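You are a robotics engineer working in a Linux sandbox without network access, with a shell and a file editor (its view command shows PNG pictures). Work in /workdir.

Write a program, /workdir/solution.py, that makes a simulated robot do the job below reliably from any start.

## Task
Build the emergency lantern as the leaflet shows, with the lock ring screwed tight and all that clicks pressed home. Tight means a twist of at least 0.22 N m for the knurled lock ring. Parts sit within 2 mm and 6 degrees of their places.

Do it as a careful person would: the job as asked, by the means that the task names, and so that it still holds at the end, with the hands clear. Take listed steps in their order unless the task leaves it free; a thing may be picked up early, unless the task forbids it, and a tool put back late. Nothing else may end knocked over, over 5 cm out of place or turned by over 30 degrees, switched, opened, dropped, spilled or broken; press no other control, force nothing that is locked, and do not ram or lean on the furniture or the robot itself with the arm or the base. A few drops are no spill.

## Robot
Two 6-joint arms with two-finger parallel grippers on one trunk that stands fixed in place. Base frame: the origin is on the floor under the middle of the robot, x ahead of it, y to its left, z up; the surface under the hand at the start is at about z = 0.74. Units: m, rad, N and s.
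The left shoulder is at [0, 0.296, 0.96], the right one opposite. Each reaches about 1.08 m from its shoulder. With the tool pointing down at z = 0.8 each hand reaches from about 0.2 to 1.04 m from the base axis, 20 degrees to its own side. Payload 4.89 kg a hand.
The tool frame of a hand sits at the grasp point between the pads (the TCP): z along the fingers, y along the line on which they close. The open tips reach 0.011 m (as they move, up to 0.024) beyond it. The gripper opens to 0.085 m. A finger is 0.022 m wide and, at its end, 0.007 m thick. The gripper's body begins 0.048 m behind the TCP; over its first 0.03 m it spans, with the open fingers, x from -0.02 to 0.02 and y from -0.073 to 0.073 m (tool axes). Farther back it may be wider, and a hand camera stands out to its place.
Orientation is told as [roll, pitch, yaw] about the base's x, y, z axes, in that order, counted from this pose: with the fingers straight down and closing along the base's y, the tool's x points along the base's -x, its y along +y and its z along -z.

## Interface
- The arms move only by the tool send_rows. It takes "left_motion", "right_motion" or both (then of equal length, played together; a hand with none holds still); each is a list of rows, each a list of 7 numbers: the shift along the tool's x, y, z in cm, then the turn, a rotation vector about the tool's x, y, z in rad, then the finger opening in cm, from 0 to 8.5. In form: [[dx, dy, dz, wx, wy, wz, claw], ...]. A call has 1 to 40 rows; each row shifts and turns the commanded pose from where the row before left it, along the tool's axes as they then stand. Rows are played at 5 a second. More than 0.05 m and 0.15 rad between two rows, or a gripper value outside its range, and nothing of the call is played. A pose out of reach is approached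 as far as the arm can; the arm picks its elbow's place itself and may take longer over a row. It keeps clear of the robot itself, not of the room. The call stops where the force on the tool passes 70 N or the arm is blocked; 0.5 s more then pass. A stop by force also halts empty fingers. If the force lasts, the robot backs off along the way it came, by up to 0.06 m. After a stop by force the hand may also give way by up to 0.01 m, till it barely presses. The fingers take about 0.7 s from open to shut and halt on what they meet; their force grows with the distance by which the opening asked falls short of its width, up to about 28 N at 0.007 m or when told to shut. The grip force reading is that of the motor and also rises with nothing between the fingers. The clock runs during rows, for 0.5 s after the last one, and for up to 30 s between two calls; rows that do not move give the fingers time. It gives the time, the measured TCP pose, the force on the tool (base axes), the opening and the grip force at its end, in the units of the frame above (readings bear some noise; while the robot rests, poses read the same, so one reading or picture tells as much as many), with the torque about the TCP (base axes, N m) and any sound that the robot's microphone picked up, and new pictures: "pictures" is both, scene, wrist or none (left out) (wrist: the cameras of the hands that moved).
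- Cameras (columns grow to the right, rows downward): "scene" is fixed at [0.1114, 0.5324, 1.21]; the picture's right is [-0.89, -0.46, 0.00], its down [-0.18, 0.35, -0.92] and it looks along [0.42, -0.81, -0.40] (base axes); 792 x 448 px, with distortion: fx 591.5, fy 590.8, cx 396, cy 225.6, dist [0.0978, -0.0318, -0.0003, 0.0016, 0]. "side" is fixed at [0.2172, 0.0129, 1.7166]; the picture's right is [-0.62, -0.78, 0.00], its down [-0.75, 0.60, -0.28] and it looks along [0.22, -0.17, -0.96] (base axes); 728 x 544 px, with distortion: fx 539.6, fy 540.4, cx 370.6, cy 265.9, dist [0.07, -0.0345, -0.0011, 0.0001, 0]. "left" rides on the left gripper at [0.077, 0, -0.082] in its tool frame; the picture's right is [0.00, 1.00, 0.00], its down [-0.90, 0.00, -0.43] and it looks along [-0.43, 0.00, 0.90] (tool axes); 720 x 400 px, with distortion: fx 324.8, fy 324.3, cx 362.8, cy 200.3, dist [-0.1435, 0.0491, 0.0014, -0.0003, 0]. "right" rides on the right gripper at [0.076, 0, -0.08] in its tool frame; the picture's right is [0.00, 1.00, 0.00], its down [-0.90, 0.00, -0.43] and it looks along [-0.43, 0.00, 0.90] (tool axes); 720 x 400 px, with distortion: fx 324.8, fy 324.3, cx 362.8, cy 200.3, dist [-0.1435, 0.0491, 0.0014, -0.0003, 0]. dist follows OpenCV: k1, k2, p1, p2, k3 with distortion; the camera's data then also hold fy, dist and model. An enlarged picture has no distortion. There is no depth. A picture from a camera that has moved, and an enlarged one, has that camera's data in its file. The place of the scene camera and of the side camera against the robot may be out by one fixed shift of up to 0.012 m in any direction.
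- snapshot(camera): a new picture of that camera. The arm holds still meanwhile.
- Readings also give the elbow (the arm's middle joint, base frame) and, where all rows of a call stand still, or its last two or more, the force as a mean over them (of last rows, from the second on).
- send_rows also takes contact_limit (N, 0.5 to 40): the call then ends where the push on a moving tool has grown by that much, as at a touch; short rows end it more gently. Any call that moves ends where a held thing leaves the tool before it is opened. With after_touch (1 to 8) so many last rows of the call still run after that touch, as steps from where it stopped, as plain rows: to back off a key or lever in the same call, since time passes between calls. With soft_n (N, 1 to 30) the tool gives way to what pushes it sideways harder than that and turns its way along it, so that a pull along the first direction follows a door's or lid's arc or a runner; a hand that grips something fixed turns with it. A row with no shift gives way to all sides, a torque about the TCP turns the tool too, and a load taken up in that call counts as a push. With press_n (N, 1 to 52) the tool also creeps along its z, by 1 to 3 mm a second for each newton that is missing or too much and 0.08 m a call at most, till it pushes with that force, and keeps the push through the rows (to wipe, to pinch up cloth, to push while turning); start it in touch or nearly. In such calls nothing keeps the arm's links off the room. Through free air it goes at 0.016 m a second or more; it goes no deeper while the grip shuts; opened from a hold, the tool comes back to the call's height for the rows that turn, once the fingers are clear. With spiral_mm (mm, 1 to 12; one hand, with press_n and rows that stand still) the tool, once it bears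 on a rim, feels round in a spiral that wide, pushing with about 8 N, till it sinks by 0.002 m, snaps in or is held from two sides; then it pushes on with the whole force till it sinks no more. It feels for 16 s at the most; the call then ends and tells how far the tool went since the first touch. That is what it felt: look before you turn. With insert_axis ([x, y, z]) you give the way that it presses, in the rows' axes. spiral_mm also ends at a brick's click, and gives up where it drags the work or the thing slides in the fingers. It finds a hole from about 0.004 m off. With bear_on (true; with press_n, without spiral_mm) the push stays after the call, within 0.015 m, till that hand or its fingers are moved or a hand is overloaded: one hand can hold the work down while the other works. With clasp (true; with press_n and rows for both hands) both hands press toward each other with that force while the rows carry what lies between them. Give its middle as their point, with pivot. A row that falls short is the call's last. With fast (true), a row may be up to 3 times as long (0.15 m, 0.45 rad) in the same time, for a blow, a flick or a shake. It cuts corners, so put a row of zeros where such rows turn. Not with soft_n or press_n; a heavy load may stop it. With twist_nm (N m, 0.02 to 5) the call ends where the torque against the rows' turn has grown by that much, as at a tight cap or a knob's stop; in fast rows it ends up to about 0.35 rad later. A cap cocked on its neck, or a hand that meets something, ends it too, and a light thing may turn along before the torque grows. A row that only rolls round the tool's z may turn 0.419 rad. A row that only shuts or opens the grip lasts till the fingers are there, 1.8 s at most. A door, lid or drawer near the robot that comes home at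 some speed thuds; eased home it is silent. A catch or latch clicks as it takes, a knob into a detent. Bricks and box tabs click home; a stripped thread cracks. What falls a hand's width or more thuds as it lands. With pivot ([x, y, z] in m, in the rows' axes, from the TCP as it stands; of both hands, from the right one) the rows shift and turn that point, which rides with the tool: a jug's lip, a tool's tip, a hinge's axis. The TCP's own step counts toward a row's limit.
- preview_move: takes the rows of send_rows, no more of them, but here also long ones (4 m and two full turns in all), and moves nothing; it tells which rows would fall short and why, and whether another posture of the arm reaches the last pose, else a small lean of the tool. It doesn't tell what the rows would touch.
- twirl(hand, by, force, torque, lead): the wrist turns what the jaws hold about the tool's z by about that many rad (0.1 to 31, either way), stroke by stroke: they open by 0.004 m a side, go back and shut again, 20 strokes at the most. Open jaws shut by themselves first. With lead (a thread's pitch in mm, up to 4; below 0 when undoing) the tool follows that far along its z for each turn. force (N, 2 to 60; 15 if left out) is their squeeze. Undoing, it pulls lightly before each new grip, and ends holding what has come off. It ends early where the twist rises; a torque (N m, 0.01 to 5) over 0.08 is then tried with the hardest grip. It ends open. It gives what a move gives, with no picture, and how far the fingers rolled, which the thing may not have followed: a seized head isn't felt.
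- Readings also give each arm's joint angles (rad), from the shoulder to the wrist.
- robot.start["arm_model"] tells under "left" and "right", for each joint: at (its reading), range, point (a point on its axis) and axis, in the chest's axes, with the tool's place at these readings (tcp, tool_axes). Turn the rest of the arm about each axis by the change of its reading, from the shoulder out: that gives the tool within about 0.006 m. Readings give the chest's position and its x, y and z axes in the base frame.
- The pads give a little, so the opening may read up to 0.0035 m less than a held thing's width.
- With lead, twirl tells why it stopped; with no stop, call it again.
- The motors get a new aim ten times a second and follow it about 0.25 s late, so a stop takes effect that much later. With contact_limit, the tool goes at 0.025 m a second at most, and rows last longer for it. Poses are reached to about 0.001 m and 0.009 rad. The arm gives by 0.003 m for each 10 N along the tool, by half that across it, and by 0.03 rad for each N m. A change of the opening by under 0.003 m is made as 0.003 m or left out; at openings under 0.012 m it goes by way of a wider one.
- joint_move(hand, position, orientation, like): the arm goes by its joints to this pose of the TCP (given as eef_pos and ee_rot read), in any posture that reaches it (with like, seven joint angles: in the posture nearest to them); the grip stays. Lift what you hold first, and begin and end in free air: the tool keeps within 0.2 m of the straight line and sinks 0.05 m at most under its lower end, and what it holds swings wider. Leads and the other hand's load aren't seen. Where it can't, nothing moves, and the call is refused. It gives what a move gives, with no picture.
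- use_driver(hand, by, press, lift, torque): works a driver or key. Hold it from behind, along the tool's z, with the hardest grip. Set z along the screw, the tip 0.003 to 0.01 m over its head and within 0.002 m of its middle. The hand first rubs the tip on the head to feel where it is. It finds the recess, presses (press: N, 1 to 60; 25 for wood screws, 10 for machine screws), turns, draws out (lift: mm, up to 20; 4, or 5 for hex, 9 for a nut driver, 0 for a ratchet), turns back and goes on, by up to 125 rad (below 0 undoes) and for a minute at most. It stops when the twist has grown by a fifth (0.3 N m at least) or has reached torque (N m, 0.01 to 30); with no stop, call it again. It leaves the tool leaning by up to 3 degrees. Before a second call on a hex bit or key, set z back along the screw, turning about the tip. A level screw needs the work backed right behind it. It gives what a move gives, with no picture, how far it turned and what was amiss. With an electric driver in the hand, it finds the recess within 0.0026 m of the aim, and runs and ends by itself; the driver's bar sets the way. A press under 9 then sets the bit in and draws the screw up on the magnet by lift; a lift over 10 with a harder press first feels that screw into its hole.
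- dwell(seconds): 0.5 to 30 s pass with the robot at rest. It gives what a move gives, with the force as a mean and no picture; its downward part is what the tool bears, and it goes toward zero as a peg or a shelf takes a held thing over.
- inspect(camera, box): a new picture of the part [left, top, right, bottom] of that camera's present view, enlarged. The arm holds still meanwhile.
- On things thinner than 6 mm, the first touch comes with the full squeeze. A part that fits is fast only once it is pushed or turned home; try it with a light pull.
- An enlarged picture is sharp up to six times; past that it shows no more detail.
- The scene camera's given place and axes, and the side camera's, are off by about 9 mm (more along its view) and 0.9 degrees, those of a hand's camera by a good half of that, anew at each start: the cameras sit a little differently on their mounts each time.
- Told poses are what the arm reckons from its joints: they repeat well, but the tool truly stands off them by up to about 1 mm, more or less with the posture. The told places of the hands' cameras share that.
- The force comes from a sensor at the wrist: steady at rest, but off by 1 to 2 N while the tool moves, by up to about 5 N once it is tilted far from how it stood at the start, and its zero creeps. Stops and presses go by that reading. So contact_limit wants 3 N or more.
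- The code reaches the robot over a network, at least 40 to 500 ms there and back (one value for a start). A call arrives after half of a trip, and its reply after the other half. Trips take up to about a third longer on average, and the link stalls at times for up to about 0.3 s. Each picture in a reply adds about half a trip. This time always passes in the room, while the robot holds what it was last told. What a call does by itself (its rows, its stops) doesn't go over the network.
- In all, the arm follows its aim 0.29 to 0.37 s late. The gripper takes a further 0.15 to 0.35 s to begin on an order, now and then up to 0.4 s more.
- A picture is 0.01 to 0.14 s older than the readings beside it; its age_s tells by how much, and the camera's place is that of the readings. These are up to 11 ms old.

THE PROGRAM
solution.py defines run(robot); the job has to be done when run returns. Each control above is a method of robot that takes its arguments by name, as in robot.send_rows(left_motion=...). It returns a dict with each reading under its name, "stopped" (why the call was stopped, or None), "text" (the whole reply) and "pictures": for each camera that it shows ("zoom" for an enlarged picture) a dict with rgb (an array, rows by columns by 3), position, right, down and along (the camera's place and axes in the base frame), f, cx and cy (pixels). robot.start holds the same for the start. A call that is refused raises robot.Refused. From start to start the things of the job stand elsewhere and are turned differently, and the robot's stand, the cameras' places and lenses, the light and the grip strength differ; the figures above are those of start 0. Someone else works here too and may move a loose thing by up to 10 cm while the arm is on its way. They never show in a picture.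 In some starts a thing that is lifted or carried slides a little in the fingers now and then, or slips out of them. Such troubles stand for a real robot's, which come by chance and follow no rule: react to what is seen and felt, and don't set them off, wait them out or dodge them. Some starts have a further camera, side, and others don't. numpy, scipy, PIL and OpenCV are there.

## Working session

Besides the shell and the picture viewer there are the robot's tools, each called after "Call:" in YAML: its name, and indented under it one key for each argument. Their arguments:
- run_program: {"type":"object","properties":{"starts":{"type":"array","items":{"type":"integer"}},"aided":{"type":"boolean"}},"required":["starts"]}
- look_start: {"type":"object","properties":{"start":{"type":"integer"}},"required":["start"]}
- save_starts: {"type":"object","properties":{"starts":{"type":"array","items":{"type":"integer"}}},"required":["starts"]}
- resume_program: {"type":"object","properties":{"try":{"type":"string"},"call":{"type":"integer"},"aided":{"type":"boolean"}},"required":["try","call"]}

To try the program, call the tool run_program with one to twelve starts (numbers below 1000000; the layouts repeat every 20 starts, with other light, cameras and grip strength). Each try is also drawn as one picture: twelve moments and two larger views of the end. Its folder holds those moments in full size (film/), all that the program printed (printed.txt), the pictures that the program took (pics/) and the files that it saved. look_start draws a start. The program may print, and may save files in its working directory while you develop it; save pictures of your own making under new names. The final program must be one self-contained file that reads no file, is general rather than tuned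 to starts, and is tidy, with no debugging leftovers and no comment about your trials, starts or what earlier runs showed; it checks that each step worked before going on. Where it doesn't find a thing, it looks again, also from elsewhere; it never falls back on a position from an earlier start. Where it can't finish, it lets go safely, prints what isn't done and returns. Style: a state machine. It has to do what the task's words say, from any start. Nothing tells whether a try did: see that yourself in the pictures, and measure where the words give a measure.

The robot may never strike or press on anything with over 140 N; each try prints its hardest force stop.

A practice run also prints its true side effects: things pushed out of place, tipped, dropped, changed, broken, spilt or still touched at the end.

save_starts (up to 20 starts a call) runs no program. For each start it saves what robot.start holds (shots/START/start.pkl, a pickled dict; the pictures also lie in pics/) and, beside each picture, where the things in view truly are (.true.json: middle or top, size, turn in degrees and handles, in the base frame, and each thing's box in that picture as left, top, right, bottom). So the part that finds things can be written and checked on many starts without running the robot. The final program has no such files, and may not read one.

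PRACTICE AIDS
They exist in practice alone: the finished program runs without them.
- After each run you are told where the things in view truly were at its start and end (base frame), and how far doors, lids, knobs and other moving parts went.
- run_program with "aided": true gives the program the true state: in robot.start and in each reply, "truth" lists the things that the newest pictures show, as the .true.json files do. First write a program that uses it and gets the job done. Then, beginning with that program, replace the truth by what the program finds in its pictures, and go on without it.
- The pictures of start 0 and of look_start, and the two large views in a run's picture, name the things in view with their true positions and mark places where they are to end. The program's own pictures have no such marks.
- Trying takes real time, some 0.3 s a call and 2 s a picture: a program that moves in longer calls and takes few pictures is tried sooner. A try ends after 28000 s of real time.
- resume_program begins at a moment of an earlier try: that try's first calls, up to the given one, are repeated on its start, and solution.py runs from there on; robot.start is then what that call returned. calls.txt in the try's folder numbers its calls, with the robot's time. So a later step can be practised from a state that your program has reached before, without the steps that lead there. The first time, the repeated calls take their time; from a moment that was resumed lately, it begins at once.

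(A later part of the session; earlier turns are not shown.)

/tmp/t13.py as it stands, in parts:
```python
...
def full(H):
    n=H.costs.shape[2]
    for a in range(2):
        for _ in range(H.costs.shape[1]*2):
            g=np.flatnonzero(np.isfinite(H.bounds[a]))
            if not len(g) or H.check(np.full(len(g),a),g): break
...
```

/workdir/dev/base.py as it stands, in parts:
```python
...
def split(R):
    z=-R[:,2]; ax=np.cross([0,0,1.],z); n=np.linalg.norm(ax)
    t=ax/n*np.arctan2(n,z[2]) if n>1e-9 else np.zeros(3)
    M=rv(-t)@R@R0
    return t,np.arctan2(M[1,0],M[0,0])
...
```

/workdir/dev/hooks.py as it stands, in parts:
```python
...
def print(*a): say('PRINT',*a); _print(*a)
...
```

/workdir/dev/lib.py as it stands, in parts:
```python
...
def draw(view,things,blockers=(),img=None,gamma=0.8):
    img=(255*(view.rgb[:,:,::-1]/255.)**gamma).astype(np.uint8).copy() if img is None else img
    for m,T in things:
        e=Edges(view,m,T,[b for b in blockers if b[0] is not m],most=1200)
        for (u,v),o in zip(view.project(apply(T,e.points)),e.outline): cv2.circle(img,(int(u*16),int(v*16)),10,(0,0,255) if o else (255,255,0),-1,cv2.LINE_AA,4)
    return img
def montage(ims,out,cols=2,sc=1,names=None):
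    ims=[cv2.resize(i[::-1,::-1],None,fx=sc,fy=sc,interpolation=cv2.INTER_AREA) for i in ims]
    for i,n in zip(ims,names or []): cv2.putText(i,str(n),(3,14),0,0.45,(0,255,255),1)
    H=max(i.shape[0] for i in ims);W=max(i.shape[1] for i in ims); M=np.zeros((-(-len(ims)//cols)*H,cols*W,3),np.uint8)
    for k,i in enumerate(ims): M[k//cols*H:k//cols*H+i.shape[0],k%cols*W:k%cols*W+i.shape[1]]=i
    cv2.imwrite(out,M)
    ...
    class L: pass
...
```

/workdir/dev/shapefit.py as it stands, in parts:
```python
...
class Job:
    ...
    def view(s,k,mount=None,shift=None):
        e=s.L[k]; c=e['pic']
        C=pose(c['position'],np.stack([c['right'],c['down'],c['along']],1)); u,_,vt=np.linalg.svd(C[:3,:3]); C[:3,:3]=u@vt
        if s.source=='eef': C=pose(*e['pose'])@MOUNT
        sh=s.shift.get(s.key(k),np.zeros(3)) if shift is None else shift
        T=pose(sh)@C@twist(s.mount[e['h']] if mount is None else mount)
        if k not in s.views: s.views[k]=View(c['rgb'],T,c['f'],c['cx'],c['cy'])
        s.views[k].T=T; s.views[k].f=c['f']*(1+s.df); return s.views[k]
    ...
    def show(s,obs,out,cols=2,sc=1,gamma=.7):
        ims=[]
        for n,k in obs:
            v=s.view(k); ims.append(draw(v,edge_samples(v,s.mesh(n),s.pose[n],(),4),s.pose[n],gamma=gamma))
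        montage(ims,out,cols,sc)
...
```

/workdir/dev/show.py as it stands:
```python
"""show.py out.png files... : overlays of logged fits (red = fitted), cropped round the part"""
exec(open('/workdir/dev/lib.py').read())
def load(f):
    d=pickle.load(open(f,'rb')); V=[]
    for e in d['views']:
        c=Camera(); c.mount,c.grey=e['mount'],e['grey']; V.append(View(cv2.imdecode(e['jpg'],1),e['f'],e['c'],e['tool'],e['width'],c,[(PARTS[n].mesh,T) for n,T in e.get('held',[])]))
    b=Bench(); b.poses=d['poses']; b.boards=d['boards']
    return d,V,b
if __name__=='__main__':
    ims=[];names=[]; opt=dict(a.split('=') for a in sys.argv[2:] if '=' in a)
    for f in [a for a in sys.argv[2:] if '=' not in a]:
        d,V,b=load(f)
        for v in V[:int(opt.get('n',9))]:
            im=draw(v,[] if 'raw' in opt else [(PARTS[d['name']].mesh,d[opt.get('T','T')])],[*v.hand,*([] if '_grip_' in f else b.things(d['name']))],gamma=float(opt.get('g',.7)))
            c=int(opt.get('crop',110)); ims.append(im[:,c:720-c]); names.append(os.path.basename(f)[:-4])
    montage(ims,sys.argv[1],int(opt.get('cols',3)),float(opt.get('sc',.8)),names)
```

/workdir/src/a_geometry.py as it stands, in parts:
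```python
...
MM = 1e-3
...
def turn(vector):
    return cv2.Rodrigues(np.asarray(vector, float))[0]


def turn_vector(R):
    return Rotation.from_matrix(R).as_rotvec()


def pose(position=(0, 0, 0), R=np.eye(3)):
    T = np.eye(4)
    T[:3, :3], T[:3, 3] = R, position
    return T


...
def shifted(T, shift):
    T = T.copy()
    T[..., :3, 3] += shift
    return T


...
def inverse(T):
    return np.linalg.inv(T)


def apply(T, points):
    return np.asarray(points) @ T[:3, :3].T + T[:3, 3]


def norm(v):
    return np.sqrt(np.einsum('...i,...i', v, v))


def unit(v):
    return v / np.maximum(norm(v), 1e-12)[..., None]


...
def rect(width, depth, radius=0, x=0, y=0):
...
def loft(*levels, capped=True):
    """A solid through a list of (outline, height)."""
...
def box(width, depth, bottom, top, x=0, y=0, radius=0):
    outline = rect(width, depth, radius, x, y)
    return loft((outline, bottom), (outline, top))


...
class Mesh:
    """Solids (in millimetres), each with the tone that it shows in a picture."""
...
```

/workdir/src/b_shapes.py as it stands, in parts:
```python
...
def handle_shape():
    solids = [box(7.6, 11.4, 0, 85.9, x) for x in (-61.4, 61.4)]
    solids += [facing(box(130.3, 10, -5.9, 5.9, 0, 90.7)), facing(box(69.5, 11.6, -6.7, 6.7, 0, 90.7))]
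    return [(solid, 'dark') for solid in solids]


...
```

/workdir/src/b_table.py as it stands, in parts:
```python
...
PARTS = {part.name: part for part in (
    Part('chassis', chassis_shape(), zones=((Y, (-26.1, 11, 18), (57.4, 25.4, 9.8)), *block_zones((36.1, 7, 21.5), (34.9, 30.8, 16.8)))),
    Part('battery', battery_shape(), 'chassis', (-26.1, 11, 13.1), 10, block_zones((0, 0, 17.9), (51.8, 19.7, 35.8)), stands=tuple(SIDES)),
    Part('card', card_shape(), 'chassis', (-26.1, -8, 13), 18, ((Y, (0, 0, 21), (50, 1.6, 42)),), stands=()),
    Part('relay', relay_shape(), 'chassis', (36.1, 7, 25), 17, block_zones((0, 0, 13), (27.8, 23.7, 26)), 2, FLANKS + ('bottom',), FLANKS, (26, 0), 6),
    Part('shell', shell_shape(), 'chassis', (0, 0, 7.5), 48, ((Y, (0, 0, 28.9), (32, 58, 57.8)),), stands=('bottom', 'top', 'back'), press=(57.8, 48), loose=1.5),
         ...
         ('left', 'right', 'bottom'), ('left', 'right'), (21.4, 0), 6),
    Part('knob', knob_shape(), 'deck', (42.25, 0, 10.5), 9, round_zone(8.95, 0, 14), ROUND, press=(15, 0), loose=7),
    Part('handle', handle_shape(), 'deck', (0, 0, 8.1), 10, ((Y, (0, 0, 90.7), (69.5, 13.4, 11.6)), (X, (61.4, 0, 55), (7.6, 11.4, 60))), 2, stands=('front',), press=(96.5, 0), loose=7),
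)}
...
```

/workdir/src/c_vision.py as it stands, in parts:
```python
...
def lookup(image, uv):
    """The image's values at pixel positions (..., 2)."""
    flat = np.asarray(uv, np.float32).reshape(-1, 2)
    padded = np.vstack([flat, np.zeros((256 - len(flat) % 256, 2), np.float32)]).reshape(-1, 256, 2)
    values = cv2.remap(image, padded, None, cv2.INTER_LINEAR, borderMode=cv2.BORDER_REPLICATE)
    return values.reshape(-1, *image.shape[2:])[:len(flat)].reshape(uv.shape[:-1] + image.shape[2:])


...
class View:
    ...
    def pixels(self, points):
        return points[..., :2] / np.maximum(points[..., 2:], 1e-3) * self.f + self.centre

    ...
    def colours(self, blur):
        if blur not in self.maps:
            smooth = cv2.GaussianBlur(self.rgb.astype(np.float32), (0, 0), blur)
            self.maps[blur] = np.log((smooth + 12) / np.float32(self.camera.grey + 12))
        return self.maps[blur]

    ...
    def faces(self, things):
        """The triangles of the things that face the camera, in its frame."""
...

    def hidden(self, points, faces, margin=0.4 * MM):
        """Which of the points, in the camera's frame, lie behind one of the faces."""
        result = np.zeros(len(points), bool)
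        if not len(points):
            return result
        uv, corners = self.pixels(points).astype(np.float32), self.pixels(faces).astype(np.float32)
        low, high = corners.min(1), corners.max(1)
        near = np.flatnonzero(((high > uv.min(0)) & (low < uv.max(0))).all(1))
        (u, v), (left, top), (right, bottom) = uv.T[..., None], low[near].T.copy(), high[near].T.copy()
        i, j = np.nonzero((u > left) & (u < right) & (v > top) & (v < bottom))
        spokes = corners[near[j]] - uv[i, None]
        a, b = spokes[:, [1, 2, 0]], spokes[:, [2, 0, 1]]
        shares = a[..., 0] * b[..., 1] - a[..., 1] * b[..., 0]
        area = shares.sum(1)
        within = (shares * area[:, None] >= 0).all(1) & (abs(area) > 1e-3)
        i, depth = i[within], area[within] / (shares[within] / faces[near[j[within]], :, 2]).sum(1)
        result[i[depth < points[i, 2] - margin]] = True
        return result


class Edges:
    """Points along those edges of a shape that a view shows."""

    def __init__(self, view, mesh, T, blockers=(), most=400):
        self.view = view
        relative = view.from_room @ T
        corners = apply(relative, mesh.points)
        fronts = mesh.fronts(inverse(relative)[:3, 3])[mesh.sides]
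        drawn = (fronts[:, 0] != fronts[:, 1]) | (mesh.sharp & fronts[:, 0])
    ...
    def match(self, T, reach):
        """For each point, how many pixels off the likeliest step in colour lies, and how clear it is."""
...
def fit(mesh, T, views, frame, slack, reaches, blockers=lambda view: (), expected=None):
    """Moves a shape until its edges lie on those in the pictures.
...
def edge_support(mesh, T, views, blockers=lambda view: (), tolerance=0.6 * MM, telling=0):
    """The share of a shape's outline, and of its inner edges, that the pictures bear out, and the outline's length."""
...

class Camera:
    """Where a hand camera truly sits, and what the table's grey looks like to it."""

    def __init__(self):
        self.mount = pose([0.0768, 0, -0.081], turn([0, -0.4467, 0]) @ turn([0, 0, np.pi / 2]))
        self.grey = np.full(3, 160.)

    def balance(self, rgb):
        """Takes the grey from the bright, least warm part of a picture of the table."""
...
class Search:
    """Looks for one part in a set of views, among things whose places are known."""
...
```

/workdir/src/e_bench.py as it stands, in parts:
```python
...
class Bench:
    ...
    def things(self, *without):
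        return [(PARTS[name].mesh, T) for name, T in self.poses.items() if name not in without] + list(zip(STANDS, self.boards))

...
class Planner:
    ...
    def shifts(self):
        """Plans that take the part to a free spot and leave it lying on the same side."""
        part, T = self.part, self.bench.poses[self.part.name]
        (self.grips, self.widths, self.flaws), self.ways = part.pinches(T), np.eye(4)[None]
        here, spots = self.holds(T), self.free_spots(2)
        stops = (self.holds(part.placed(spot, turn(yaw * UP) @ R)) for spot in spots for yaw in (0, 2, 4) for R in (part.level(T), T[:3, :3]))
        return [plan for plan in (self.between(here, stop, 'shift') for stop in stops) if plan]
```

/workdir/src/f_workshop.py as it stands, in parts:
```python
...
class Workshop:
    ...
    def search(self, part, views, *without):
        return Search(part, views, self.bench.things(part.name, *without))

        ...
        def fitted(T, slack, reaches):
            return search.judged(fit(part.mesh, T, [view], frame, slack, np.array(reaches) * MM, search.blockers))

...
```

View /tmp/a.png

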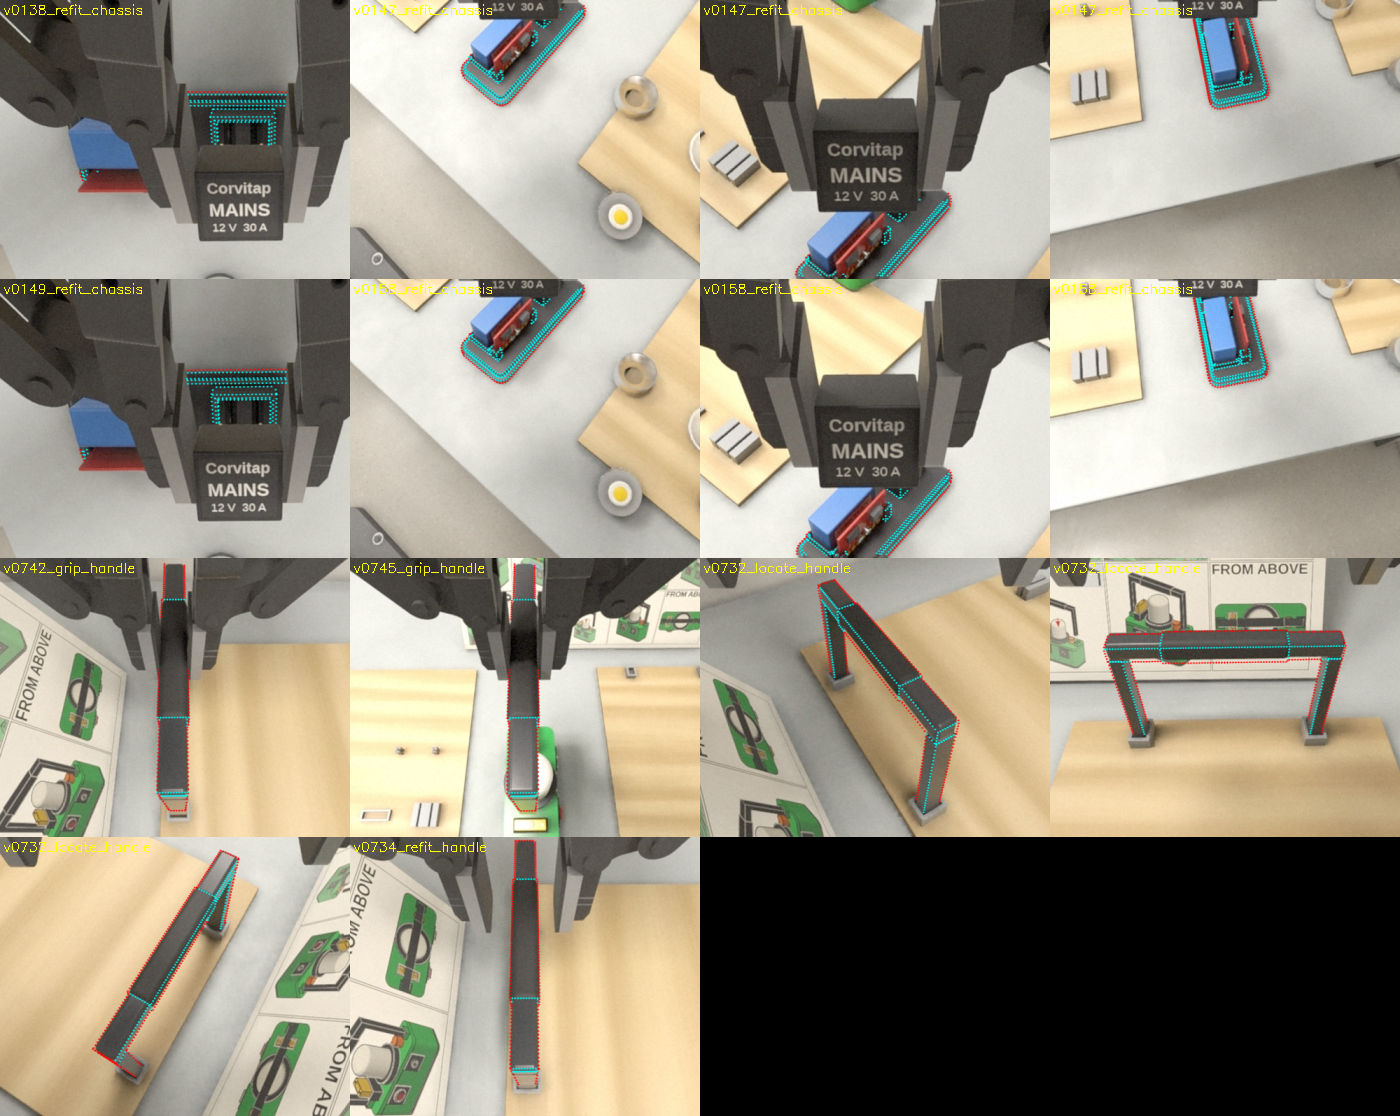

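```bash
cd /workdir; cat dev/lib.py | head -30; cat > /tmp/t20.py <<'E'
import sys; sys.argv=sys.argv[:1]
__name__='x'
exec(open('/workdir/dev/show.py').read())
import glob,re
for s in (0,2,5,7,9):
    d0=f'/workdir/runs/023_start{s}'; L=open(d0+'/log.txt').read().split('\n'); print('##',s)
    state=None; out=[]
    for i,l in enumerate(L):
        m=re.match(r'\[(\d+)\] == (\w+) (\w+)',l)
        if m: state,part=m[2],m[3]
        m=re.match(r'\[(\d+)\] refit (\w+)',l)
        if m and state in('insert','verify'):
            d,V,b=load(f'{d0}/v{int(m[1]):04d}_refit_{m[2]}.pkl'); S=Search(PARTS[m[2]],V,b.things(m[2]))
            r=[]
            for sl in (3e-3,.15e-3):
                sc,T=S.fitted(d['before'],(3,1.5,.8,.5),(sl,sl,sl,1e-4,1e-4,.04)); r.append(((T[:3,3]-d['T'][:3,3])*1000).round(1))
            touch=[re.search(r'off \[\S+ \S+ (\S+)\]',x)[1] for x in L[i:i+16] if 'push off' in x and x.endswith(' 10')][:1] if state=='insert' else ''
            print(f'{state:7}{part:10}{m[2]:8}',*r,touch)
E
python3 /tmp/t20.py | head -90
```

```text
"""dev helper: loads the src modules and survey logs"""
import glob,pickle,sys,os,time
os.environ.setdefault('OMP_NUM_THREADS','1'); os.environ.setdefault('OPENBLAS_NUM_THREADS','1')
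for f in sorted(glob.glob('/workdir/src/*.py')): exec(compile(open(f).read(),f,'exec'))
cv2.setNumThreads(1)
np.set_printoptions(suppress=True,linewidth=200,precision=2)
def survey(s):
    L,tr=pickle.load(open(glob.glob(f'/workdir/runs/00[678]_start{s}/log.pkl')[0],'rb'))
    cams={h:Camera() for h in('left','right')}
    return [View(e['rgb'],e['f'],e['c'],e['tool'],e['width'],cams[e['h']]) for e in L],cams,tr
def draw(view,things,blockers=(),img=None,gamma=0.8):
    img=(255*(view.rgb[:,:,::-1]/255.)**gamma).astype(np.uint8).copy() if img is None else img
    for m,T in things:
        e=Edges(view,m,T,[b for b in blockers if b[0] is not m],most=1200)
        for (u,v),o in zip(view.project(apply(T,e.points)),e.outline): cv2.circle(img,(int(u*16),int(v*16)),10,(0,0,255) if o else (255,255,0),-1,cv2.LINE_AA,4)
    return img
def montage(ims,out,cols=2,sc=1,names=None):
    ims=[cv2.resize(i[::-1,::-1],None,fx=sc,fy=sc,interpolation=cv2.INTER_AREA) for i in ims]
    for i,n in zip(ims,names or []): cv2.putText(i,str(n),(3,14),0,0.45,(0,255,255),1)
    H=max(i.shape[0] for i in ims);W=max(i.shape[1] for i in ims); M=np.zeros((-(-len(ims)//cols)*H,cols*W,3),np.uint8)
    for k,i in enumerate(ims): M[k//cols*H:k//cols*H+i.shape[0],k%cols*W:k%cols*W+i.shape[1]]=i
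    cv2.imwrite(out,M)
def tw(T): return np.r_[T[:3,3],turn_vector(T[:3,:3])]*1000
def calibrated(s):
    V,cams,tr=survey(s); cache=f'/tmp/cal{s}.pkl'
    if os.path.exists(cache):
        for h,(m,g) in pickle.load(open(cache,'rb')).items(): cams[h].mount,cams[h].grey=m,g
        return renew(V),cams,tr
    for h,k in(('left',0),('right',4)):
        cams[h].balance(V[k+3].rgb)
## 0
insert battery   chassis  [-0.   0.   0.3] [0. 0. 0.] ['0.4']
verify battery   chassis  [-0.   0.   0.2] [-0.1  0.   0.1] 
insert card      chassis  [-0.  -0.   0.2] [ 0.1 -0.   0. ] ['0.6']
verify card      chassis  [-0.  -0.   0.3] [-0.   0.   0.1] 
insert relay     chassis  [0.  0.2 0.4] [ 0.3 -0.1 -0. ] ['5.6']
verify relay     chassis  [0.  0.  0.1] [-0.1  0.   0.1] 
insert shell     chassis  [-0.  -0.  -0.1] [-0.1 -0.1 -0. ] ['2.6']
verify shell     chassis  [-0.9  0.   0.8] [ 0.2 -0.1 -0. ] 
insert rocker    shell    [-0.3 -0.1  0.7] [ 0.2 -0.   0. ] ['-0.1']
verify rocker    shell    [-0.2 -0.   0.5] [-0.3 -0.   0.4] 
insert jack      shell    [-0.2 -0.1  0.5] [ 0.2 -0.  -0. ] ['1.0']
verify jack      shell    [-0.2 -0.   0.6] [-0.2 -0.   0.4] 
insert deck      shell    [-0.1 -0.1  0.6] [-0.1  0.   0.2] ['1.9']
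verify deck      shell    [ 0.1 -0.  -1.1] [ 0.4  0.  -0.2] 
insert diode     deck     [-0.1 -0.1  0.5] [-0.1 -0.   0.1] ['1.6']
verify diode     deck     [-0.5 -0.1  0.9] [-0.4 -0.1  0.4] 
insert reflector deck     [-0.  -0.1  0.4] [ 0.9  0.  -0. ] ['1.9']
verify reflector deck     [-0.4 -0.1  0.9] [-0.5 -0.1  0.5] 
insert dome      deck     [-0.  -0.1  0.4] [ 1.   0.1 -0. ] ['1.0']
verify dome      deck     [-0.2 -0.2  0.8] [-0.3 -0.2  0.4] 
insert ring      deck     [ 0.1  0.  -0.2] [ 0.5  0.7 -0. ] ['5.7']
verify ring      deck     [-0.6 -0.   1. ] [-1.2  0.  -0. ] 
insert fuse      deck     [-0.8  0.   1.2] [ 0.1  0.3 -0. ] ['6.4']
verify fuse      deck     [-0.2 -0.5  1. ] [-0.1 -0.9  0.4] 
insert knob      deck     [ 0.  -0.1  0.4] [ 1.2  1.2 -0. ] ['2.2']
verify knob      deck     [0.1 0.  0.7] [-0.1 -0.4  0.2] 
insert handle    deck     [ 0.1 -0.  -0.3] [ 0.2 -0.  -0. ] ['1.6']
verify handle    deck     [ 0.  -0.  -0.2] [-0.1 -0.   0. ] 
## 2
insert battery   chassis  [-0.   0.   0.3] [-0.1  0.   0. ] ['0.7']
verify battery   chassis  [-0.2  0.1  0.6] [-0.2  0.1  0.4] 
insert card      chassis  [-0.1 -0.   1.1] [ 0.7 -0.  -0.1] ['9.0']
verify card      chassis  [-0.  -0.   0.4] [-0.2  0.   0.2] 
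insert relay     chassis  [ 0.   0.7 -0.7] [ 0.1  0.1 -0. ] ['6.1']
verify relay     chassis  [0.  0.  0.3] [ 0.1 -0.   0.2] 
insert shell     chassis  [0. 0. 1.] [ 0.  -0.   0.1] ['2.9']
verify shell     chassis  [-0.8 -0.1  1.7] [-1.  -0.1  0.1] 
insert rocker    shell    [-0.  -0.1  0.6] [0.2 0.  0.1] ['1.7']
verify rocker    shell    [-0.4 -0.1  1.2] [-0.3 -0.1  0.8] 
insert jack      shell    [-0.4 -0.3  1.2] [ 0.1 -0.1  0.1] ['1.8']
verify jack      shell    [-0. -0.  1.] [0.2 0.  0.5] 
insert deck      shell    [-0.1 -0.   0.6] [-0.1 -0.   0.3] ['2.3']
verify deck      shell    [ 0.  -0.  -0.1] [0.1 0.1 0. ] 
insert diode     deck     [-0.  -0.1  0.8] [ 0.  -0.1  0.1] ['1.8']
verify diode     deck     [-0.5 -0.2  1.5] [-0.3 -0.3  0.3] 
insert reflector deck     [-0.  -0.   0.8] [0.1 0.1 0. ] ['1.8']
verify reflector deck     [-0.6  0.1  1.3] [-0.2  0.1  0.2] 
insert dome      deck     [ 0.1 -0.1  1. ] [ 0. -0.  0.] ['1.5']
verify dome      deck     [-0.5 -0.1  1.4] [-0.  -0.   0.1] 
insert ring      deck     [ 0.  -0.   1.7] [0.1 0.  0. ] ['6.1']
verify ring      deck     [-0.8 -0.1  1.6] [-0.2  0.   0.2] 
insert fuse      deck     [-1.2 -0.4  2. ] [-0.   0.1  0. ] ['5.9']
verify fuse      deck     [-0.2 -0.6  1.5] [-0.  -1.   0.2] 
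insert knob      deck     [-0.   0.   0.6] [ 1.   0.9 -0. ] ['7.9']
verify knob      deck     [0.2 0.8 1.4] [0.1 0.3 0.2] 
insert handle    deck     [ 0. -0.  0.] [-0.1 -0.1  0. ] ['1.5']
verify handle    deck     [-0.4 -0.   1.1] [-0.9  0.  -0. ] 
## 5
insert battery   chassis  [-0.1  0.   0.5] [0.1 0.  0. ] ['0.3']
verify battery   chassis  [-0.3  0.1  0.6] [-0.3  0.1  0.3] 
insert card      chassis  [ 0.  -0.   0.8] [ 0.1 -0.1  0.1] ['0.5']
verify card      chassis  [ 0.   0.  -0.1] [-0.  0. -0.] 
insert relay     chassis  [ 0.  -0.1 -0.2] [ 0.1 -0.6 -0.1] ['6.3']
verify relay     chassis  [0.  0.  0.1] [-0.1  0.1  0. ] 
insert shell     chassis  [0.  0.  0.8] [ 0.1 -0.   0.1] ['2.8']
verify shell     chassis  [-0.7  0.   0.8] [-0.9 -0.   0.2] 
insert rocker    shell    [-0.  -0.   0.2] [ 0.1 -0.   0.1] ['1.3']
verify rocker    shell    [-0.7 -0.3  0.8] [-0.7 -0.2  0.6] 
insert jack      shell    [-0.2 -0.1  0.7] [ 0.4  0.  -0.1] ['1.1']
verify jack      shell    [ 0.6 -0.7  1.2] [ 0.6 -0.5  0.8] 
insert deck      shell    [-0.2 -0.   0.8] [-0.7  0.1 -0.1] ['2.4']
verify deck      shell    [ 0.  -0.  -0.7] [ 0.1  0.1 -0.1] 
insert diode     deck     [-0.1 -0.1  1. ] [ 0.2 -0.1  0.1] ['2.0']
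verify diode     deck     [-0.6 -0.1  1.5] [-0.9 -0.1  0.2] 
insert reflector deck     [-0.   0.   0.5] [0.1 0.1 0.1] ['1.6']
verify reflector deck     [-0.5 -0.2  1.8] [-0.5 -0.   0.1] 
insert dome      deck     [-0.6 -0.3  1. ] [ 0.7  0.2 -0.1] ['2.1']
verify dome      deck     [-0.5 -0.1  1.2] [-0.2 -0.1  0.2] 
insert ring      deck     [0.  0.  1.1] [0.4 0.1 0. ] ['5.7']
verify ring      deck     [-0.6 -0.1  1.4] [-1.2  0.   0. ] 
insert fuse      deck     [-0.6 -0.3  1. ] [ 0.1 -0.2 -0.1] ['6.2']
verify fuse      deck     [-0.3 -0.5  1.1] [-0.3 -0.6  0.3] 
insert knob      deck     [ 0.  -0.1  0. ] [ 1.2  1.  -0. ] ['2.5']
verify knob      deck     [0.2 0.  0.9] [ 0.1 -0.   0.4] 
insert handle    deck     [-0. -0.  0.] [-0.   0.1 -0. ] ['1.5']
verify handle    deck     [-0.  -0.   0.4] [-0.1 -0.   0.1] 
## 7
insert battery   chassis  [0.  0.  0.1] [-0.9 -0.1 -0. ] ['0.8']
verify battery   chassis  [ 0.  -0.  -0.3] [ 0.  -0.  -0.2] Exception ignored on flushing sys.stdout:
BrokenPipeError: [Errno 32] Broken pipe
```

```bash
cd /workdir; python3 dev/show.py /tmp/a.png runs/023_start5/v0*_seated_knob.pkl runs/023_start5/v0*_locate_knob.pkl runs/023_start7/v0732_locate_handle.pkl raw=1 cols=4 sc=.7; grep -n "def knob_shape" -A8 src/b_shapes.py; grep -n "def handle_shape" -A12 src/b_shapes.py; grep -n "def relay_shape" -A8 src/b_shapes.py; grep -n "def fuse_shape" -A8 src/b_shapes.py; ls runs/004_start0 | head; ls /tmp/*.png | head -50
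```

```text
89:def knob_shape():
90-    return [(lathe((3.1, 9), (3.1, 0), (8.85, 0), (8.85, 14.1), (8, 15), n=24), 'orange')]
91-
92-
93-def handle_shape():
94-    solids = [box(7.6, 11.4, 0, 85.9, x) for x in (-61.4, 61.4)]
95-    solids += [facing(box(130.3, 10, -5.9, 5.9, 0, 90.7)), facing(box(69.5, 11.6, -6.7, 6.7, 0, 90.7))]
96-    return [(solid, 'dark') for solid in solids]
97-
93:def handle_shape():
94-    solids = [box(7.6, 11.4, 0, 85.9, x) for x in (-61.4, 61.4)]
95-    solids += [facing(box(130.3, 10, -5.9, 5.9, 0, 90.7)), facing(box(69.5, 11.6, -6.7, 6.7, 0, 90.7))]
96-    return [(solid, 'dark') for solid in solids]
97-
98-
99-def tip_of(opening):
100-    """How far the finger tips stand out beyond the TCP."""
101-    return np.sqrt(0.0575 ** 2 - (opening / 2 - 0.0057) ** 2) - 0.0335
102-
103-
104-def pads_shape():
105-    """The finger pads of the wide open gripper, in the tool's frame."""
29:def relay_shape():
30-    return [(box(27.8, 23.7, 0, 26), 'dark')] + [blade(6.3, 12, x, y) for x in (-7.5, 7.5) for y in (-6, 6)]
31-
32-
33-def shell_shape():
34-    def wall(width, depth, radius):
35-        outline = rect(width, depth, radius)
36-        slots = [(x + dx, -depth / 2) for x in (-30.15, 30.15) for dx in (-14.5, -13.21, -13.2, 13.2, 13.21, 14.5)]
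37-        return np.vstack([outline[:18], slots, outline[18:]])
85:def fuse_shape():
86-    return [(box(8.6, 29.1, 0, 21.4), 'yellow')] + [blade(8.25, 12.9, 0, y) for y in (-8.15, 8.15)]
87-
88-
89-def knob_shape():
90-    return [(lathe((3.1, 9), (3.1, 0), (8.85, 0), (8.85, 14.1), (8, 15), n=24), 'orange')]
91-
92-
93-def handle_shape():
calls.txt
film
film.png
log.pkl
pics
printed.txt
solution.py
/tmp/a.png
/tmp/b.png
/tmp/c.png
/tmp/side0.png
/tmp/side1.png
```

View /tmp/a.png

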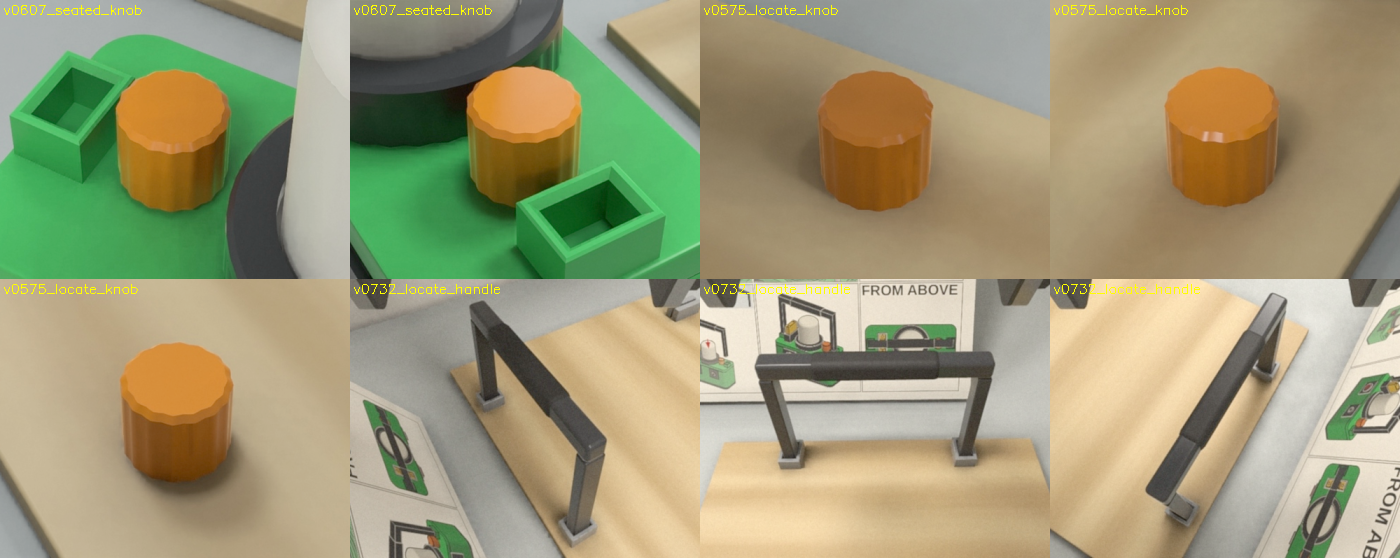

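```bash
cd /workdir; sed -n 1,28p src/b_shapes.py; cat > /tmp/t21.py <<'E'
import sys; sys.argv=sys.argv[:1]
__name__='x'
exec(open('/workdir/dev/show.py').read())
import glob
sets=[load(f) for s in (0,2,5,7,9) for f in glob.glob(f'/workdir/runs/023_start{s}/v*_locate_handle.pkl')+glob.glob(f'/workdir/runs/023_start{s}/v*_seated_handle.pkl')]
def shape(p):
    def bar(L,d,h,r,c):
        s=loft(*[(rect(h-2*i,d-2*i,max(r-i,.2),-p['z']),z) for i,z in((c,-L/2),(0,c-L/2),(0,L/2-c),(c,L/2))])
        return s[...,::-1]*[1,1,-1]
    return [(s,'dark') for s in [box(p['lw'],p['ld'],0,p['z']-p['bh']/2+.3,x,radius=p['lr']) for x in(-p['lx'],p['lx'])]+[bar(p['bl'],p['bd'],p['bh'],p['br'],p['bc']),bar(p['sl'],p['sd'],p['sh'],p['sr'],.3)]]
p=dict(z=90.7,lw=7.6,ld=11.4,lr=.8,lx=61.4,bl=130.3,bd=11.8,bh=10,br=2,bc=1.5,sl=69.5,sd=13.8,sh=11.8,sr=3)
Ts=[d['T'] for d,_,_ in sets]
def score(p,refit=False):
    m=Mesh(shape(p)); tot=0
    for k,(d,V,b) in enumerate(sets):
        bl=lambda v:v.hand+b.things('handle')
        if refit: Ts[k]=fit(m,Ts[k],V,pose(apply(Ts[k],m.middle)),[4e-3,4e-3,4e-3,.003,.003,.05],np.array([2,1,.6])*MM,bl)
        tot+=edge_support(m,Ts[k],V,bl,tolerance=.4*MM)[0]
    return tot/len(sets)
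t0=time.time()
for step in(.8,.4,.2):
    best=score(p,True)
    for k in p:
        for sg in(1,-1):
            while True:
                q={**p,k:round(p[k]+sg*step,2)}
                if q[k]<.15: break
                s=score(q)
                if s>best+.001: best,p=s,q
                else: break
    print(round(best,3),p,round(time.time()-t0),flush=True)
score(p,True)
for T,(d,V,b) in zip(Ts,sets): print(((T-d['T'])[:3,3]*1000).round(1), round(T[2,3]*1000,1), (inverse(b.poses['deck'])@T)[:3,3].round(4)*1000 if T[2,3]>.78 else '')
m=Mesh(shape(p)); montage([draw(v,[(m,Ts[k])],v.hand+sets[k][2].things('handle'),gamma=.7)[:,110:610] for k in(6,7) for v in sets[k][1]],'/tmp/a.png',3,.9)
E
timeout 560 python3 /tmp/t21.py
```

```text
# ---------------------------------------------------------------- shapes
# A part's frame is that of its seat: x along the lantern toward the relay, y to the back, z up.

def chassis_shape():
    step = rect(131.8, 51.6, 6.6)
    solids = [box(138, 58, 0, 7.5, radius=9.7),
              loft((step, 7.5), (step, 11.4), (rect(128.7, 48.5, 5.1), 13)),
              socket((57.4, 25.4), (53, 21), 13, 22.9, 13.1, -26.1, 11),
              socket((34.9, 30.8), (28.8, 24.8), 13, 29.9, 25, 36.1, 7)]
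    solids += [box(6.5, 8.2, 13, 31, x, -8) for x in (-51.4, -0.8)]
    return [(solid, 'dark') for solid in solids]


def battery_shape():
    return [(box(51.8, 19.7, 0, 35.8), 'blue'), (facing(box(41.6, 20, 9.85, 9.9, 0, 21)), 'label')]


def card_shape():
    solids = [(box(50, 1.6, 0, 42), 'red'), (facing(box(11.8, 9.8, 0.8, 3, -12, 30)), 'dark'),
              (facing(box(11.3, 10.8, 0.8, 5.3, 11.5, 28.5, 1.5)), 'dark')]
    return solids + [(facing(lathe((3.1, 0.8), (3.1, 5), x=x, y=16.7, n=12)), None) for x in (-7, 1)]


def blade(width, length, x, y):
    full = rect(0.8, width, 0, x, y)
    return loft((rect(0.8, width - 3, 0, x, y), -length), (full, 1.5 - length), (full, 0)), None


0.839 {'z': 90.7, 'lw': 7.6, 'ld': 11.4, 'lr': 0.8, 'lx': 61.4, 'bl': 130.3, 'bd': 11.8, 'bh': 10.8, 'br': 2, 'bc': 1.5, 'sl': 67.9, 'sd': 13.8, 'sh': 11.8, 'sr': 3} 7
0.861 {'z': 90.7, 'lw': 7.6, 'ld': 11.4, 'lr': 0.8, 'lx': 61.4, 'bl': 130.3, 'bd': 11.4, 'bh': 11.2, 'br': 2, 'bc': 1.9, 'sl': 67.5, 'sd': 13.8, 'sh': 12.2, 'sr': 3} 14
0.874 {'z': 90.7, 'lw': 7.6, 'ld': 11.4, 'lr': 0.8, 'lx': 61.2, 'bl': 130.3, 'bd': 11.4, 'bh': 11.2, 'br': 2, 'bc': 1.9, 'sl': 67.3, 'sd': 13.6, 'sh': 12.4, 'sr': 3} 21
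[-0.  -0.2  0.5] 745.8 
[ 1.1 -0.4 -0.4] 813.0 [0.7 0.4 7.7]
[ 0.1 -0.2  0.6] 746.3 
[-0.2  0.7  0.9] 814.9 [-0.8  0.5  9.6]
[-0.  -0.   0.6] 745.9 
[-0.2  0.   0.6] 814.4 [-0.7 -0.4  9.1]
[-0.2  0.2  1.5] 745.0 
[-0.1  0.2  0.6] 813.5 [-0.4 -0.   8.2]
[0.1 0.  0.5] 746.7 
[ 0.1 -0.8  0.8] 815.2 [ 0.5 -0.6  9.9]
```

View /tmp/a.png

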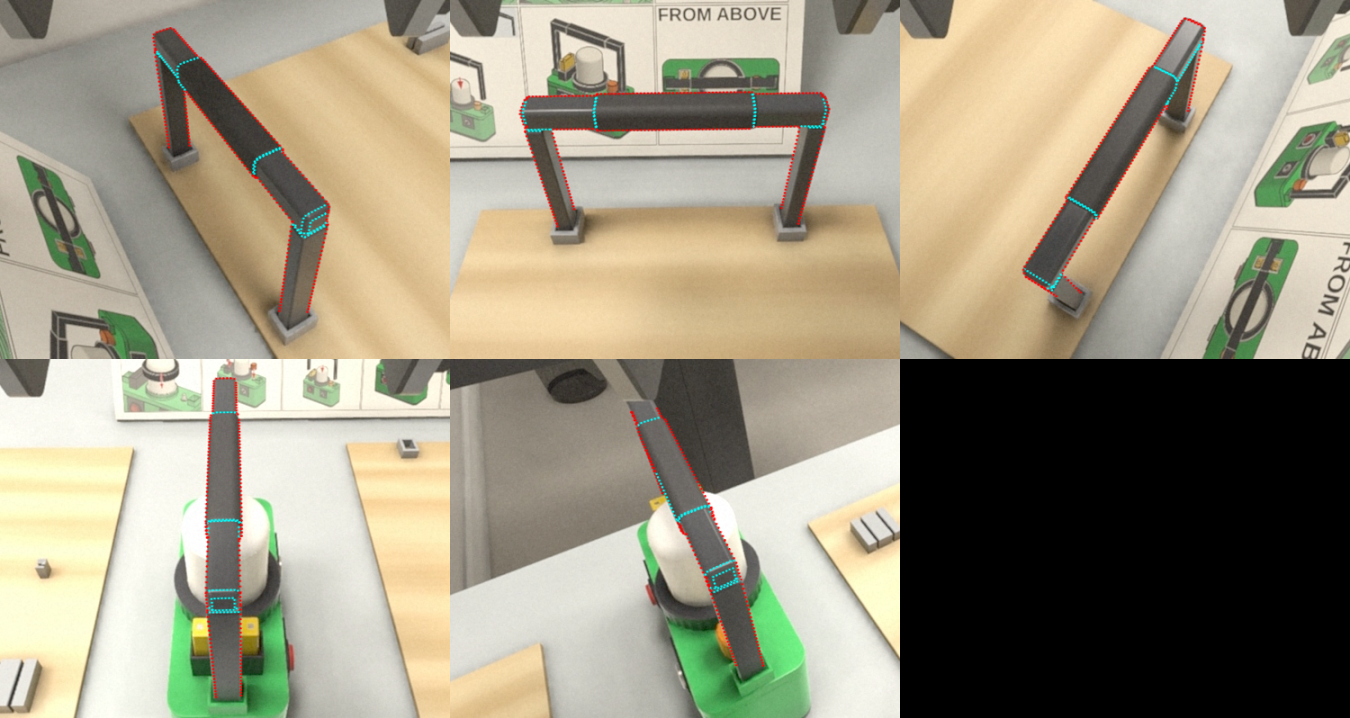

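```bash
cd /workdir; cat > dev/sub.py <<'E'
def sub(f,a,b):
    f='/workdir/src/'+f; s=open(f).read(); assert s.count(a)==1,(f,a,s.count(a)); open(f,'w').write(s.replace(a,b))
def between(f,a,b,new):
    """replaces from a up to (not including) b"""
    f='/workdir/src/'+f; s=open(f).read(); assert s.count(a)==1,(f,a,s.count(a)); i=s.index(a); j=s.index(b,i+1) if b else len(s); open(f,'w').write(s[:i]+new+s[j:])
E
python3 - <<'E'
exec(open('/workdir/dev/sub.py').read())
between('b_shapes.py','def handle_shape','def tip_of','''def handle_shape():
    def bar(length, depth, height, radius, chamfer):
        ends = (chamfer, -length / 2), (0, chamfer - length / 2), (0, length / 2 - chamfer), (chamfer, length / 2)
        return loft(*[(rect(height - 2 * cut, depth - 2 * cut, radius - cut, -90.7), x) for cut, x in ends])[..., ::-1] * [1, 1, -1]

    legs = [box(7.6, 11.4, 0, 85.4, x, radius=0.8) for x in (-61.2, 61.2)]
    return [(solid, 'dark') for solid in legs + [bar(130.3, 11.4, 11.2, 2, 1.8), bar(67.3, 13.7, 12.5, 3, 0.3)]]


''')
sub('b_table.py',"((Y, (0, 0, 90.7), (69.5, 13.4, 11.6)), (X, (61.4, 0, 55), (7.6, 11.4, 60))), 2, stands=('front',), press=(96.5, 0), loose=7),",
 "((Y, (0, 0, 90.7), (67.3, 13.7, 11.6)), (X, (61.2, 0, 55), (7.6, 11.4, 60))), 2,\n         stands=('front',), press=(97.3, 0), loose=2),")
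sub('b_table.py',"press=(15, 0), loose=7","press=(15, 0), loose=2")
between('c_vision.py','    def hidden(self','class Edges','''    def depths(self, uv, faces):
        """How far ahead the nearest of the faces is at each pixel position."""
        result = np.full(len(uv), np.inf)
        if not len(uv):
            return result
        uv, corners = np.float32(uv), np.float32(self.pixels(faces))
        low, high = corners.min(1), corners.max(1)
        near = np.flatnonzero(((high > uv.min(0)) & (low < uv.max(0))).all(1))
        (u, v), (left, top), (right, bottom) = uv.T[..., None], low[near].T.copy(), high[near].T.copy()
        i, j = np.nonzero((u > left) & (u < right) & (v > top) & (v < bottom))
        spokes = corners[near[j]] - uv[i, None]
        a, b = spokes[:, [1, 2, 0]], spokes[:, [2, 0, 1]]
        shares = a[..., 0] * b[..., 1] - a[..., 1] * b[..., 0]
        area = shares.sum(1)
        within = (shares * area[:, None] >= 0).all(1) & (abs(area) > 1e-3)
        np.minimum.at(result, i[within], area[within] / (shares[within] / faces[near[j[within]], :, 2]).sum(1))
        return result

    def hidden(self, points, faces, margin=0.4 * MM):
        """Which of the points, in the camera's frame, lie behind one of the faces."""
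        return self.depths(self.pixels(points), faces) < points[:, 2] - margin

    def creases(self):
        """A map of the edges in the picture: vectors at twice the edge's angle, of length up to 1 on its crest."""
        du, dv = (cv2.Sobel(self.colours(1.2), -1, *order, scale=1 / 8) for order in ((1, 0), (0, 1)))
        uu, vv, uv = ((a * b).sum(2) for a, b in ((du, du), (dv, dv), (du, dv)))
        return np.dstack([uu - vv, 2 * uv]) / (cv2.dilate(uu + vv, np.ones((5, 5), np.uint8)) + 0.02 ** 2)[..., None]


''')
sub('c_vision.py','class Camera:','''class Imprint:
    """The edges that a part shows to the camera of the hand that holds it, to tell later whether it has slid."""

    def __init__(self, view, mesh, T):
        creases = view.creases()
        strength = norm(creases)
        uv = np.argwhere((strength > 0.3) & (strength == cv2.dilate(strength, np.ones((5, 5), np.uint8))))[:, ::-1]
        around = np.array([[0, 0], [1, 0], [-1, 0], [0, 1], [0, -1]])
        part, hand = (np.min([view.depths(uv + reach * step, view.faces([thing])) for step in around], 0)
                      for thing, reach in (((mesh, T), 2.5), (view.hand[0], 7)))
        kept = np.flatnonzero(part < hand)
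        kept = kept[::len(kept) // 250 + 1]
        self.points = apply(view.camera.mount, np.column_stack([(uv[kept] - view.centre) / view.f, np.ones(len(kept))]) * part[kept, None])
        self.creases = unit(lookup(creases, uv[kept]))

    def slide(self, view):
        """(score if unmoved, best score, the move in the tool's frame): along the pads and about the line between them."""
        if len(self.points) < 15:
            return 0, 0, np.eye(4)
        creases, middle, eye = view.creases(), self.points.mean(0), inverse(view.camera.mount)

        def best_of(shifts, angles):
            found = []
            for angle in angles:
                turned = pose(middle, turn([0, angle, 0])) @ pose(-middle)
                uv = view.pixels(np.float32(apply(eye @ turned, self.points)) + np.float32(shifts @ eye[:3, :3].T)[:, None])
                scores = (lookup(creases, uv) * self.creases).sum(2).mean(1) - 4 * norm(shifts) - 0.15 * abs(angle)
                found.append((scores.max(), shifts[np.argmax(scores)], angle, shifted(turned, shifts[np.argmax(scores)])))
            return max(found, key=first)

        grid, steps = np.mgrid[-30:31, :1, -30:31].reshape(3, -1).T, np.arange(-10, 11)
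        unmoved = best_of(grid[abs(grid).max(1) < 3] * 0.06 * MM, [0])[0]
        _, shift, angle, _ = best_of(grid * 0.35 * MM, steps * 0.03)
        score, _, _, move = best_of(shift + grid[abs(grid).max(1) < 12] * 0.12 * MM, angle + steps * 0.004)
        return unmoved, score, move


class Camera:''')
E
cat > /tmp/t22.py <<'E'
import sys; A=sys.argv[1:]; sys.argv=sys.argv[:1]
__name__='x'
exec(open('/workdir/dev/show.py').read())
import glob,re
for d0 in A:
    L=open(d0+'/log.txt').read().split('\n'); print('\n##',d0,end='')
    imp=None
    for l in L:
        m=re.match(r'\[(\d+)\] == pick (\w+)',l)
        if m: imp=None
        m=re.match(r'\[(\d+)\] grip (\w+)',l)
        if m:
            d,V,b=load(f'{d0}/v{int(m[1]):04d}_grip_{m[2]}.pkl')
            if imp is None: imp=Imprint(V[0],PARTS[m[2]].mesh,d['T']); print(f'\n{m[1]} {m[2]:9} n{len(imp.points):3}',end=''); continue
            t0=time.time(); u,s,M=imp.slide(V[0]); c=imp.points.mean(0); dl=(apply(M,c)-c)*1000
            print(f' | {u:.2f} {s-u:+.2f}'+(f' ({dl[0]:.1f} {dl[2]:.1f} {np.degrees(turn_vector(M[:3,:3])[1]):.1f})' if s-u>.015 else ''),end='')
print(time.time()-t0)
E
timeout 560 python3 /tmp/t22.py runs/023_start{0,2,4,7} | cut -c1-200
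```

```text
## runs/023_start0
46 chassis   n243 | 0.36 +0.00
73 battery   n195 | 0.09 +0.00 | 0.09 +0.01
103 card      n 45 | 0.44 +0.08 (1.6 -2.9 1.0) | 0.45 +0.05 (1.6 -2.9 0.9)
134 relay     n200 | 0.20 +0.00 | 0.26 +0.00
186 shell     n244 | 0.34 +0.00 | 0.37 +0.00
232 rocker    n133 | 0.45 +0.00 | 0.40 +0.00
263 jack      n129 | 0.52 +0.00 | 0.43 +0.01
293 deck      n220 | 0.29 +0.00 | 0.28 +0.01
330 diode     n203 | 0.52 -0.00 | 0.49 -0.00
365 reflector n227 | 0.39 +0.00 | 0.36 +0.00
411 dome      n229 | 0.21 +0.00 | 0.17 +0.00
444 ring      n227 | 0.33 +0.01 | 0.36 -0.00
541 fuse      n204 | 0.15 +0.01
562 fuse      n220 | 0.17 +0.00 | 0.17 -0.00
605 knob      n217 | 0.23 -0.00
627 knob      n236 | 0.18 -0.00 | 0.03 +0.01
666 handle    n146 | 0.22 +0.01 | 0.20 +0.00
## runs/023_start2
48 chassis   n235 | 0.36 +0.00
74 battery   n216 | 0.19 +0.01 | 0.18 +0.01
106 card      n 93 | 0.53 +0.00 | 0.37 +0.00 | 0.39 +0.00 | 0.43 -0.00
144 relay     n189 | 0.09 +0.01 | 0.08 +0.01
180 shell     n207 | 0.31 +0.00 | 0.30 +0.00
219 rocker    n143 | 0.40 +0.00 | 0.40 +0.00
256 jack      n131 | 0.47 +0.00 | 0.34 +0.00
287 deck      n217 | 0.30 +0.00 | 0.29 +0.01
326 diode     n208 | 0.51 +0.00 | 0.47 +0.00
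356 reflector n239 | 0.20 +0.01 | 0.24 +0.01
387 dome      n244 | 0.20 +0.00 | 0.20 +0.00
417 ring      n243 | 0.32 +0.00 | 0.33 +0.00
521 fuse      n235 | 0.26 +0.00
543 fuse      n240 | 0.18 +0.00 | 0.18 +0.00
599 knob      n198 | 0.17 -0.00 | 0.06 +0.00
638 handle    n173 | 0.23 +0.01 | 0.22 +0.00
## runs/023_start4
47 chassis   n230 | 0.47 +0.00
74 battery   n172 | 0.12 +0.03 (0.8 -0.7 0.0) | 0.12 +0.03 (0.5 -1.2 0.7)
109 card      n 45 | 0.50 +0.01 | 0.56 +0.04 (6.0 -10.9 0.2)
140 relay     n236 | 0.24 +0.01
162 relay     n236 | 0.42 +0.00 | 0.38 +0.01 | 0.37 +0.01 | 0.38 +0.01 | 0.38 +0.00 | 0.38 +0.00
## runs/023_start7
47 chassis   n216 | 0.33 -0.00
74 battery   n223 | 0.10 +0.02 (-0.3 2.5 -0.8) | 0.08 +0.01
105 card      n 49 | 0.41 +0.02 (2.6 -5.4 1.7) | 0.41 +0.07 (2.0 -4.9 5.8)
136 relay     n216
197 relay     n217
258 relay     n204 | 0.32 +0.00 | 0.34 +0.00
296 shell     n250 | 0.35 +0.00 | 0.36 -0.00
332 rocker    n166 | 0.40 -0.00 | 0.33 -0.00
366 jack      n141 | 0.33 +0.01 | 0.31 -0.00
397 deck      n237 | 0.23 +0.01 | 0.25 +0.00
436 diode     n245 | 0.38 -0.00 | 0.35 -0.00
467 reflector n247 | 0.25 +0.00 | 0.24 +0.00
499 dome      n205 | 0.19 +0.00 | 0.16 +0.00
531 ring      n210 | 0.27 -0.00 | 0.28 -0.00
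645 fuse      n229 | 0.15 +0.00
665 fuse      n208 | 0.29 +0.08 (-1.4 1.8 0.5) | 0.32 +0.06 (-2.3 3.4 9.3)
703 knob      n220 | 0.18 +0.00 | 0.02 +0.02 (-0.1 -0.1 3.0)
742 handle    n196 | 0.22 +0.01 | 0.18 +0.010.8564968109130859
```

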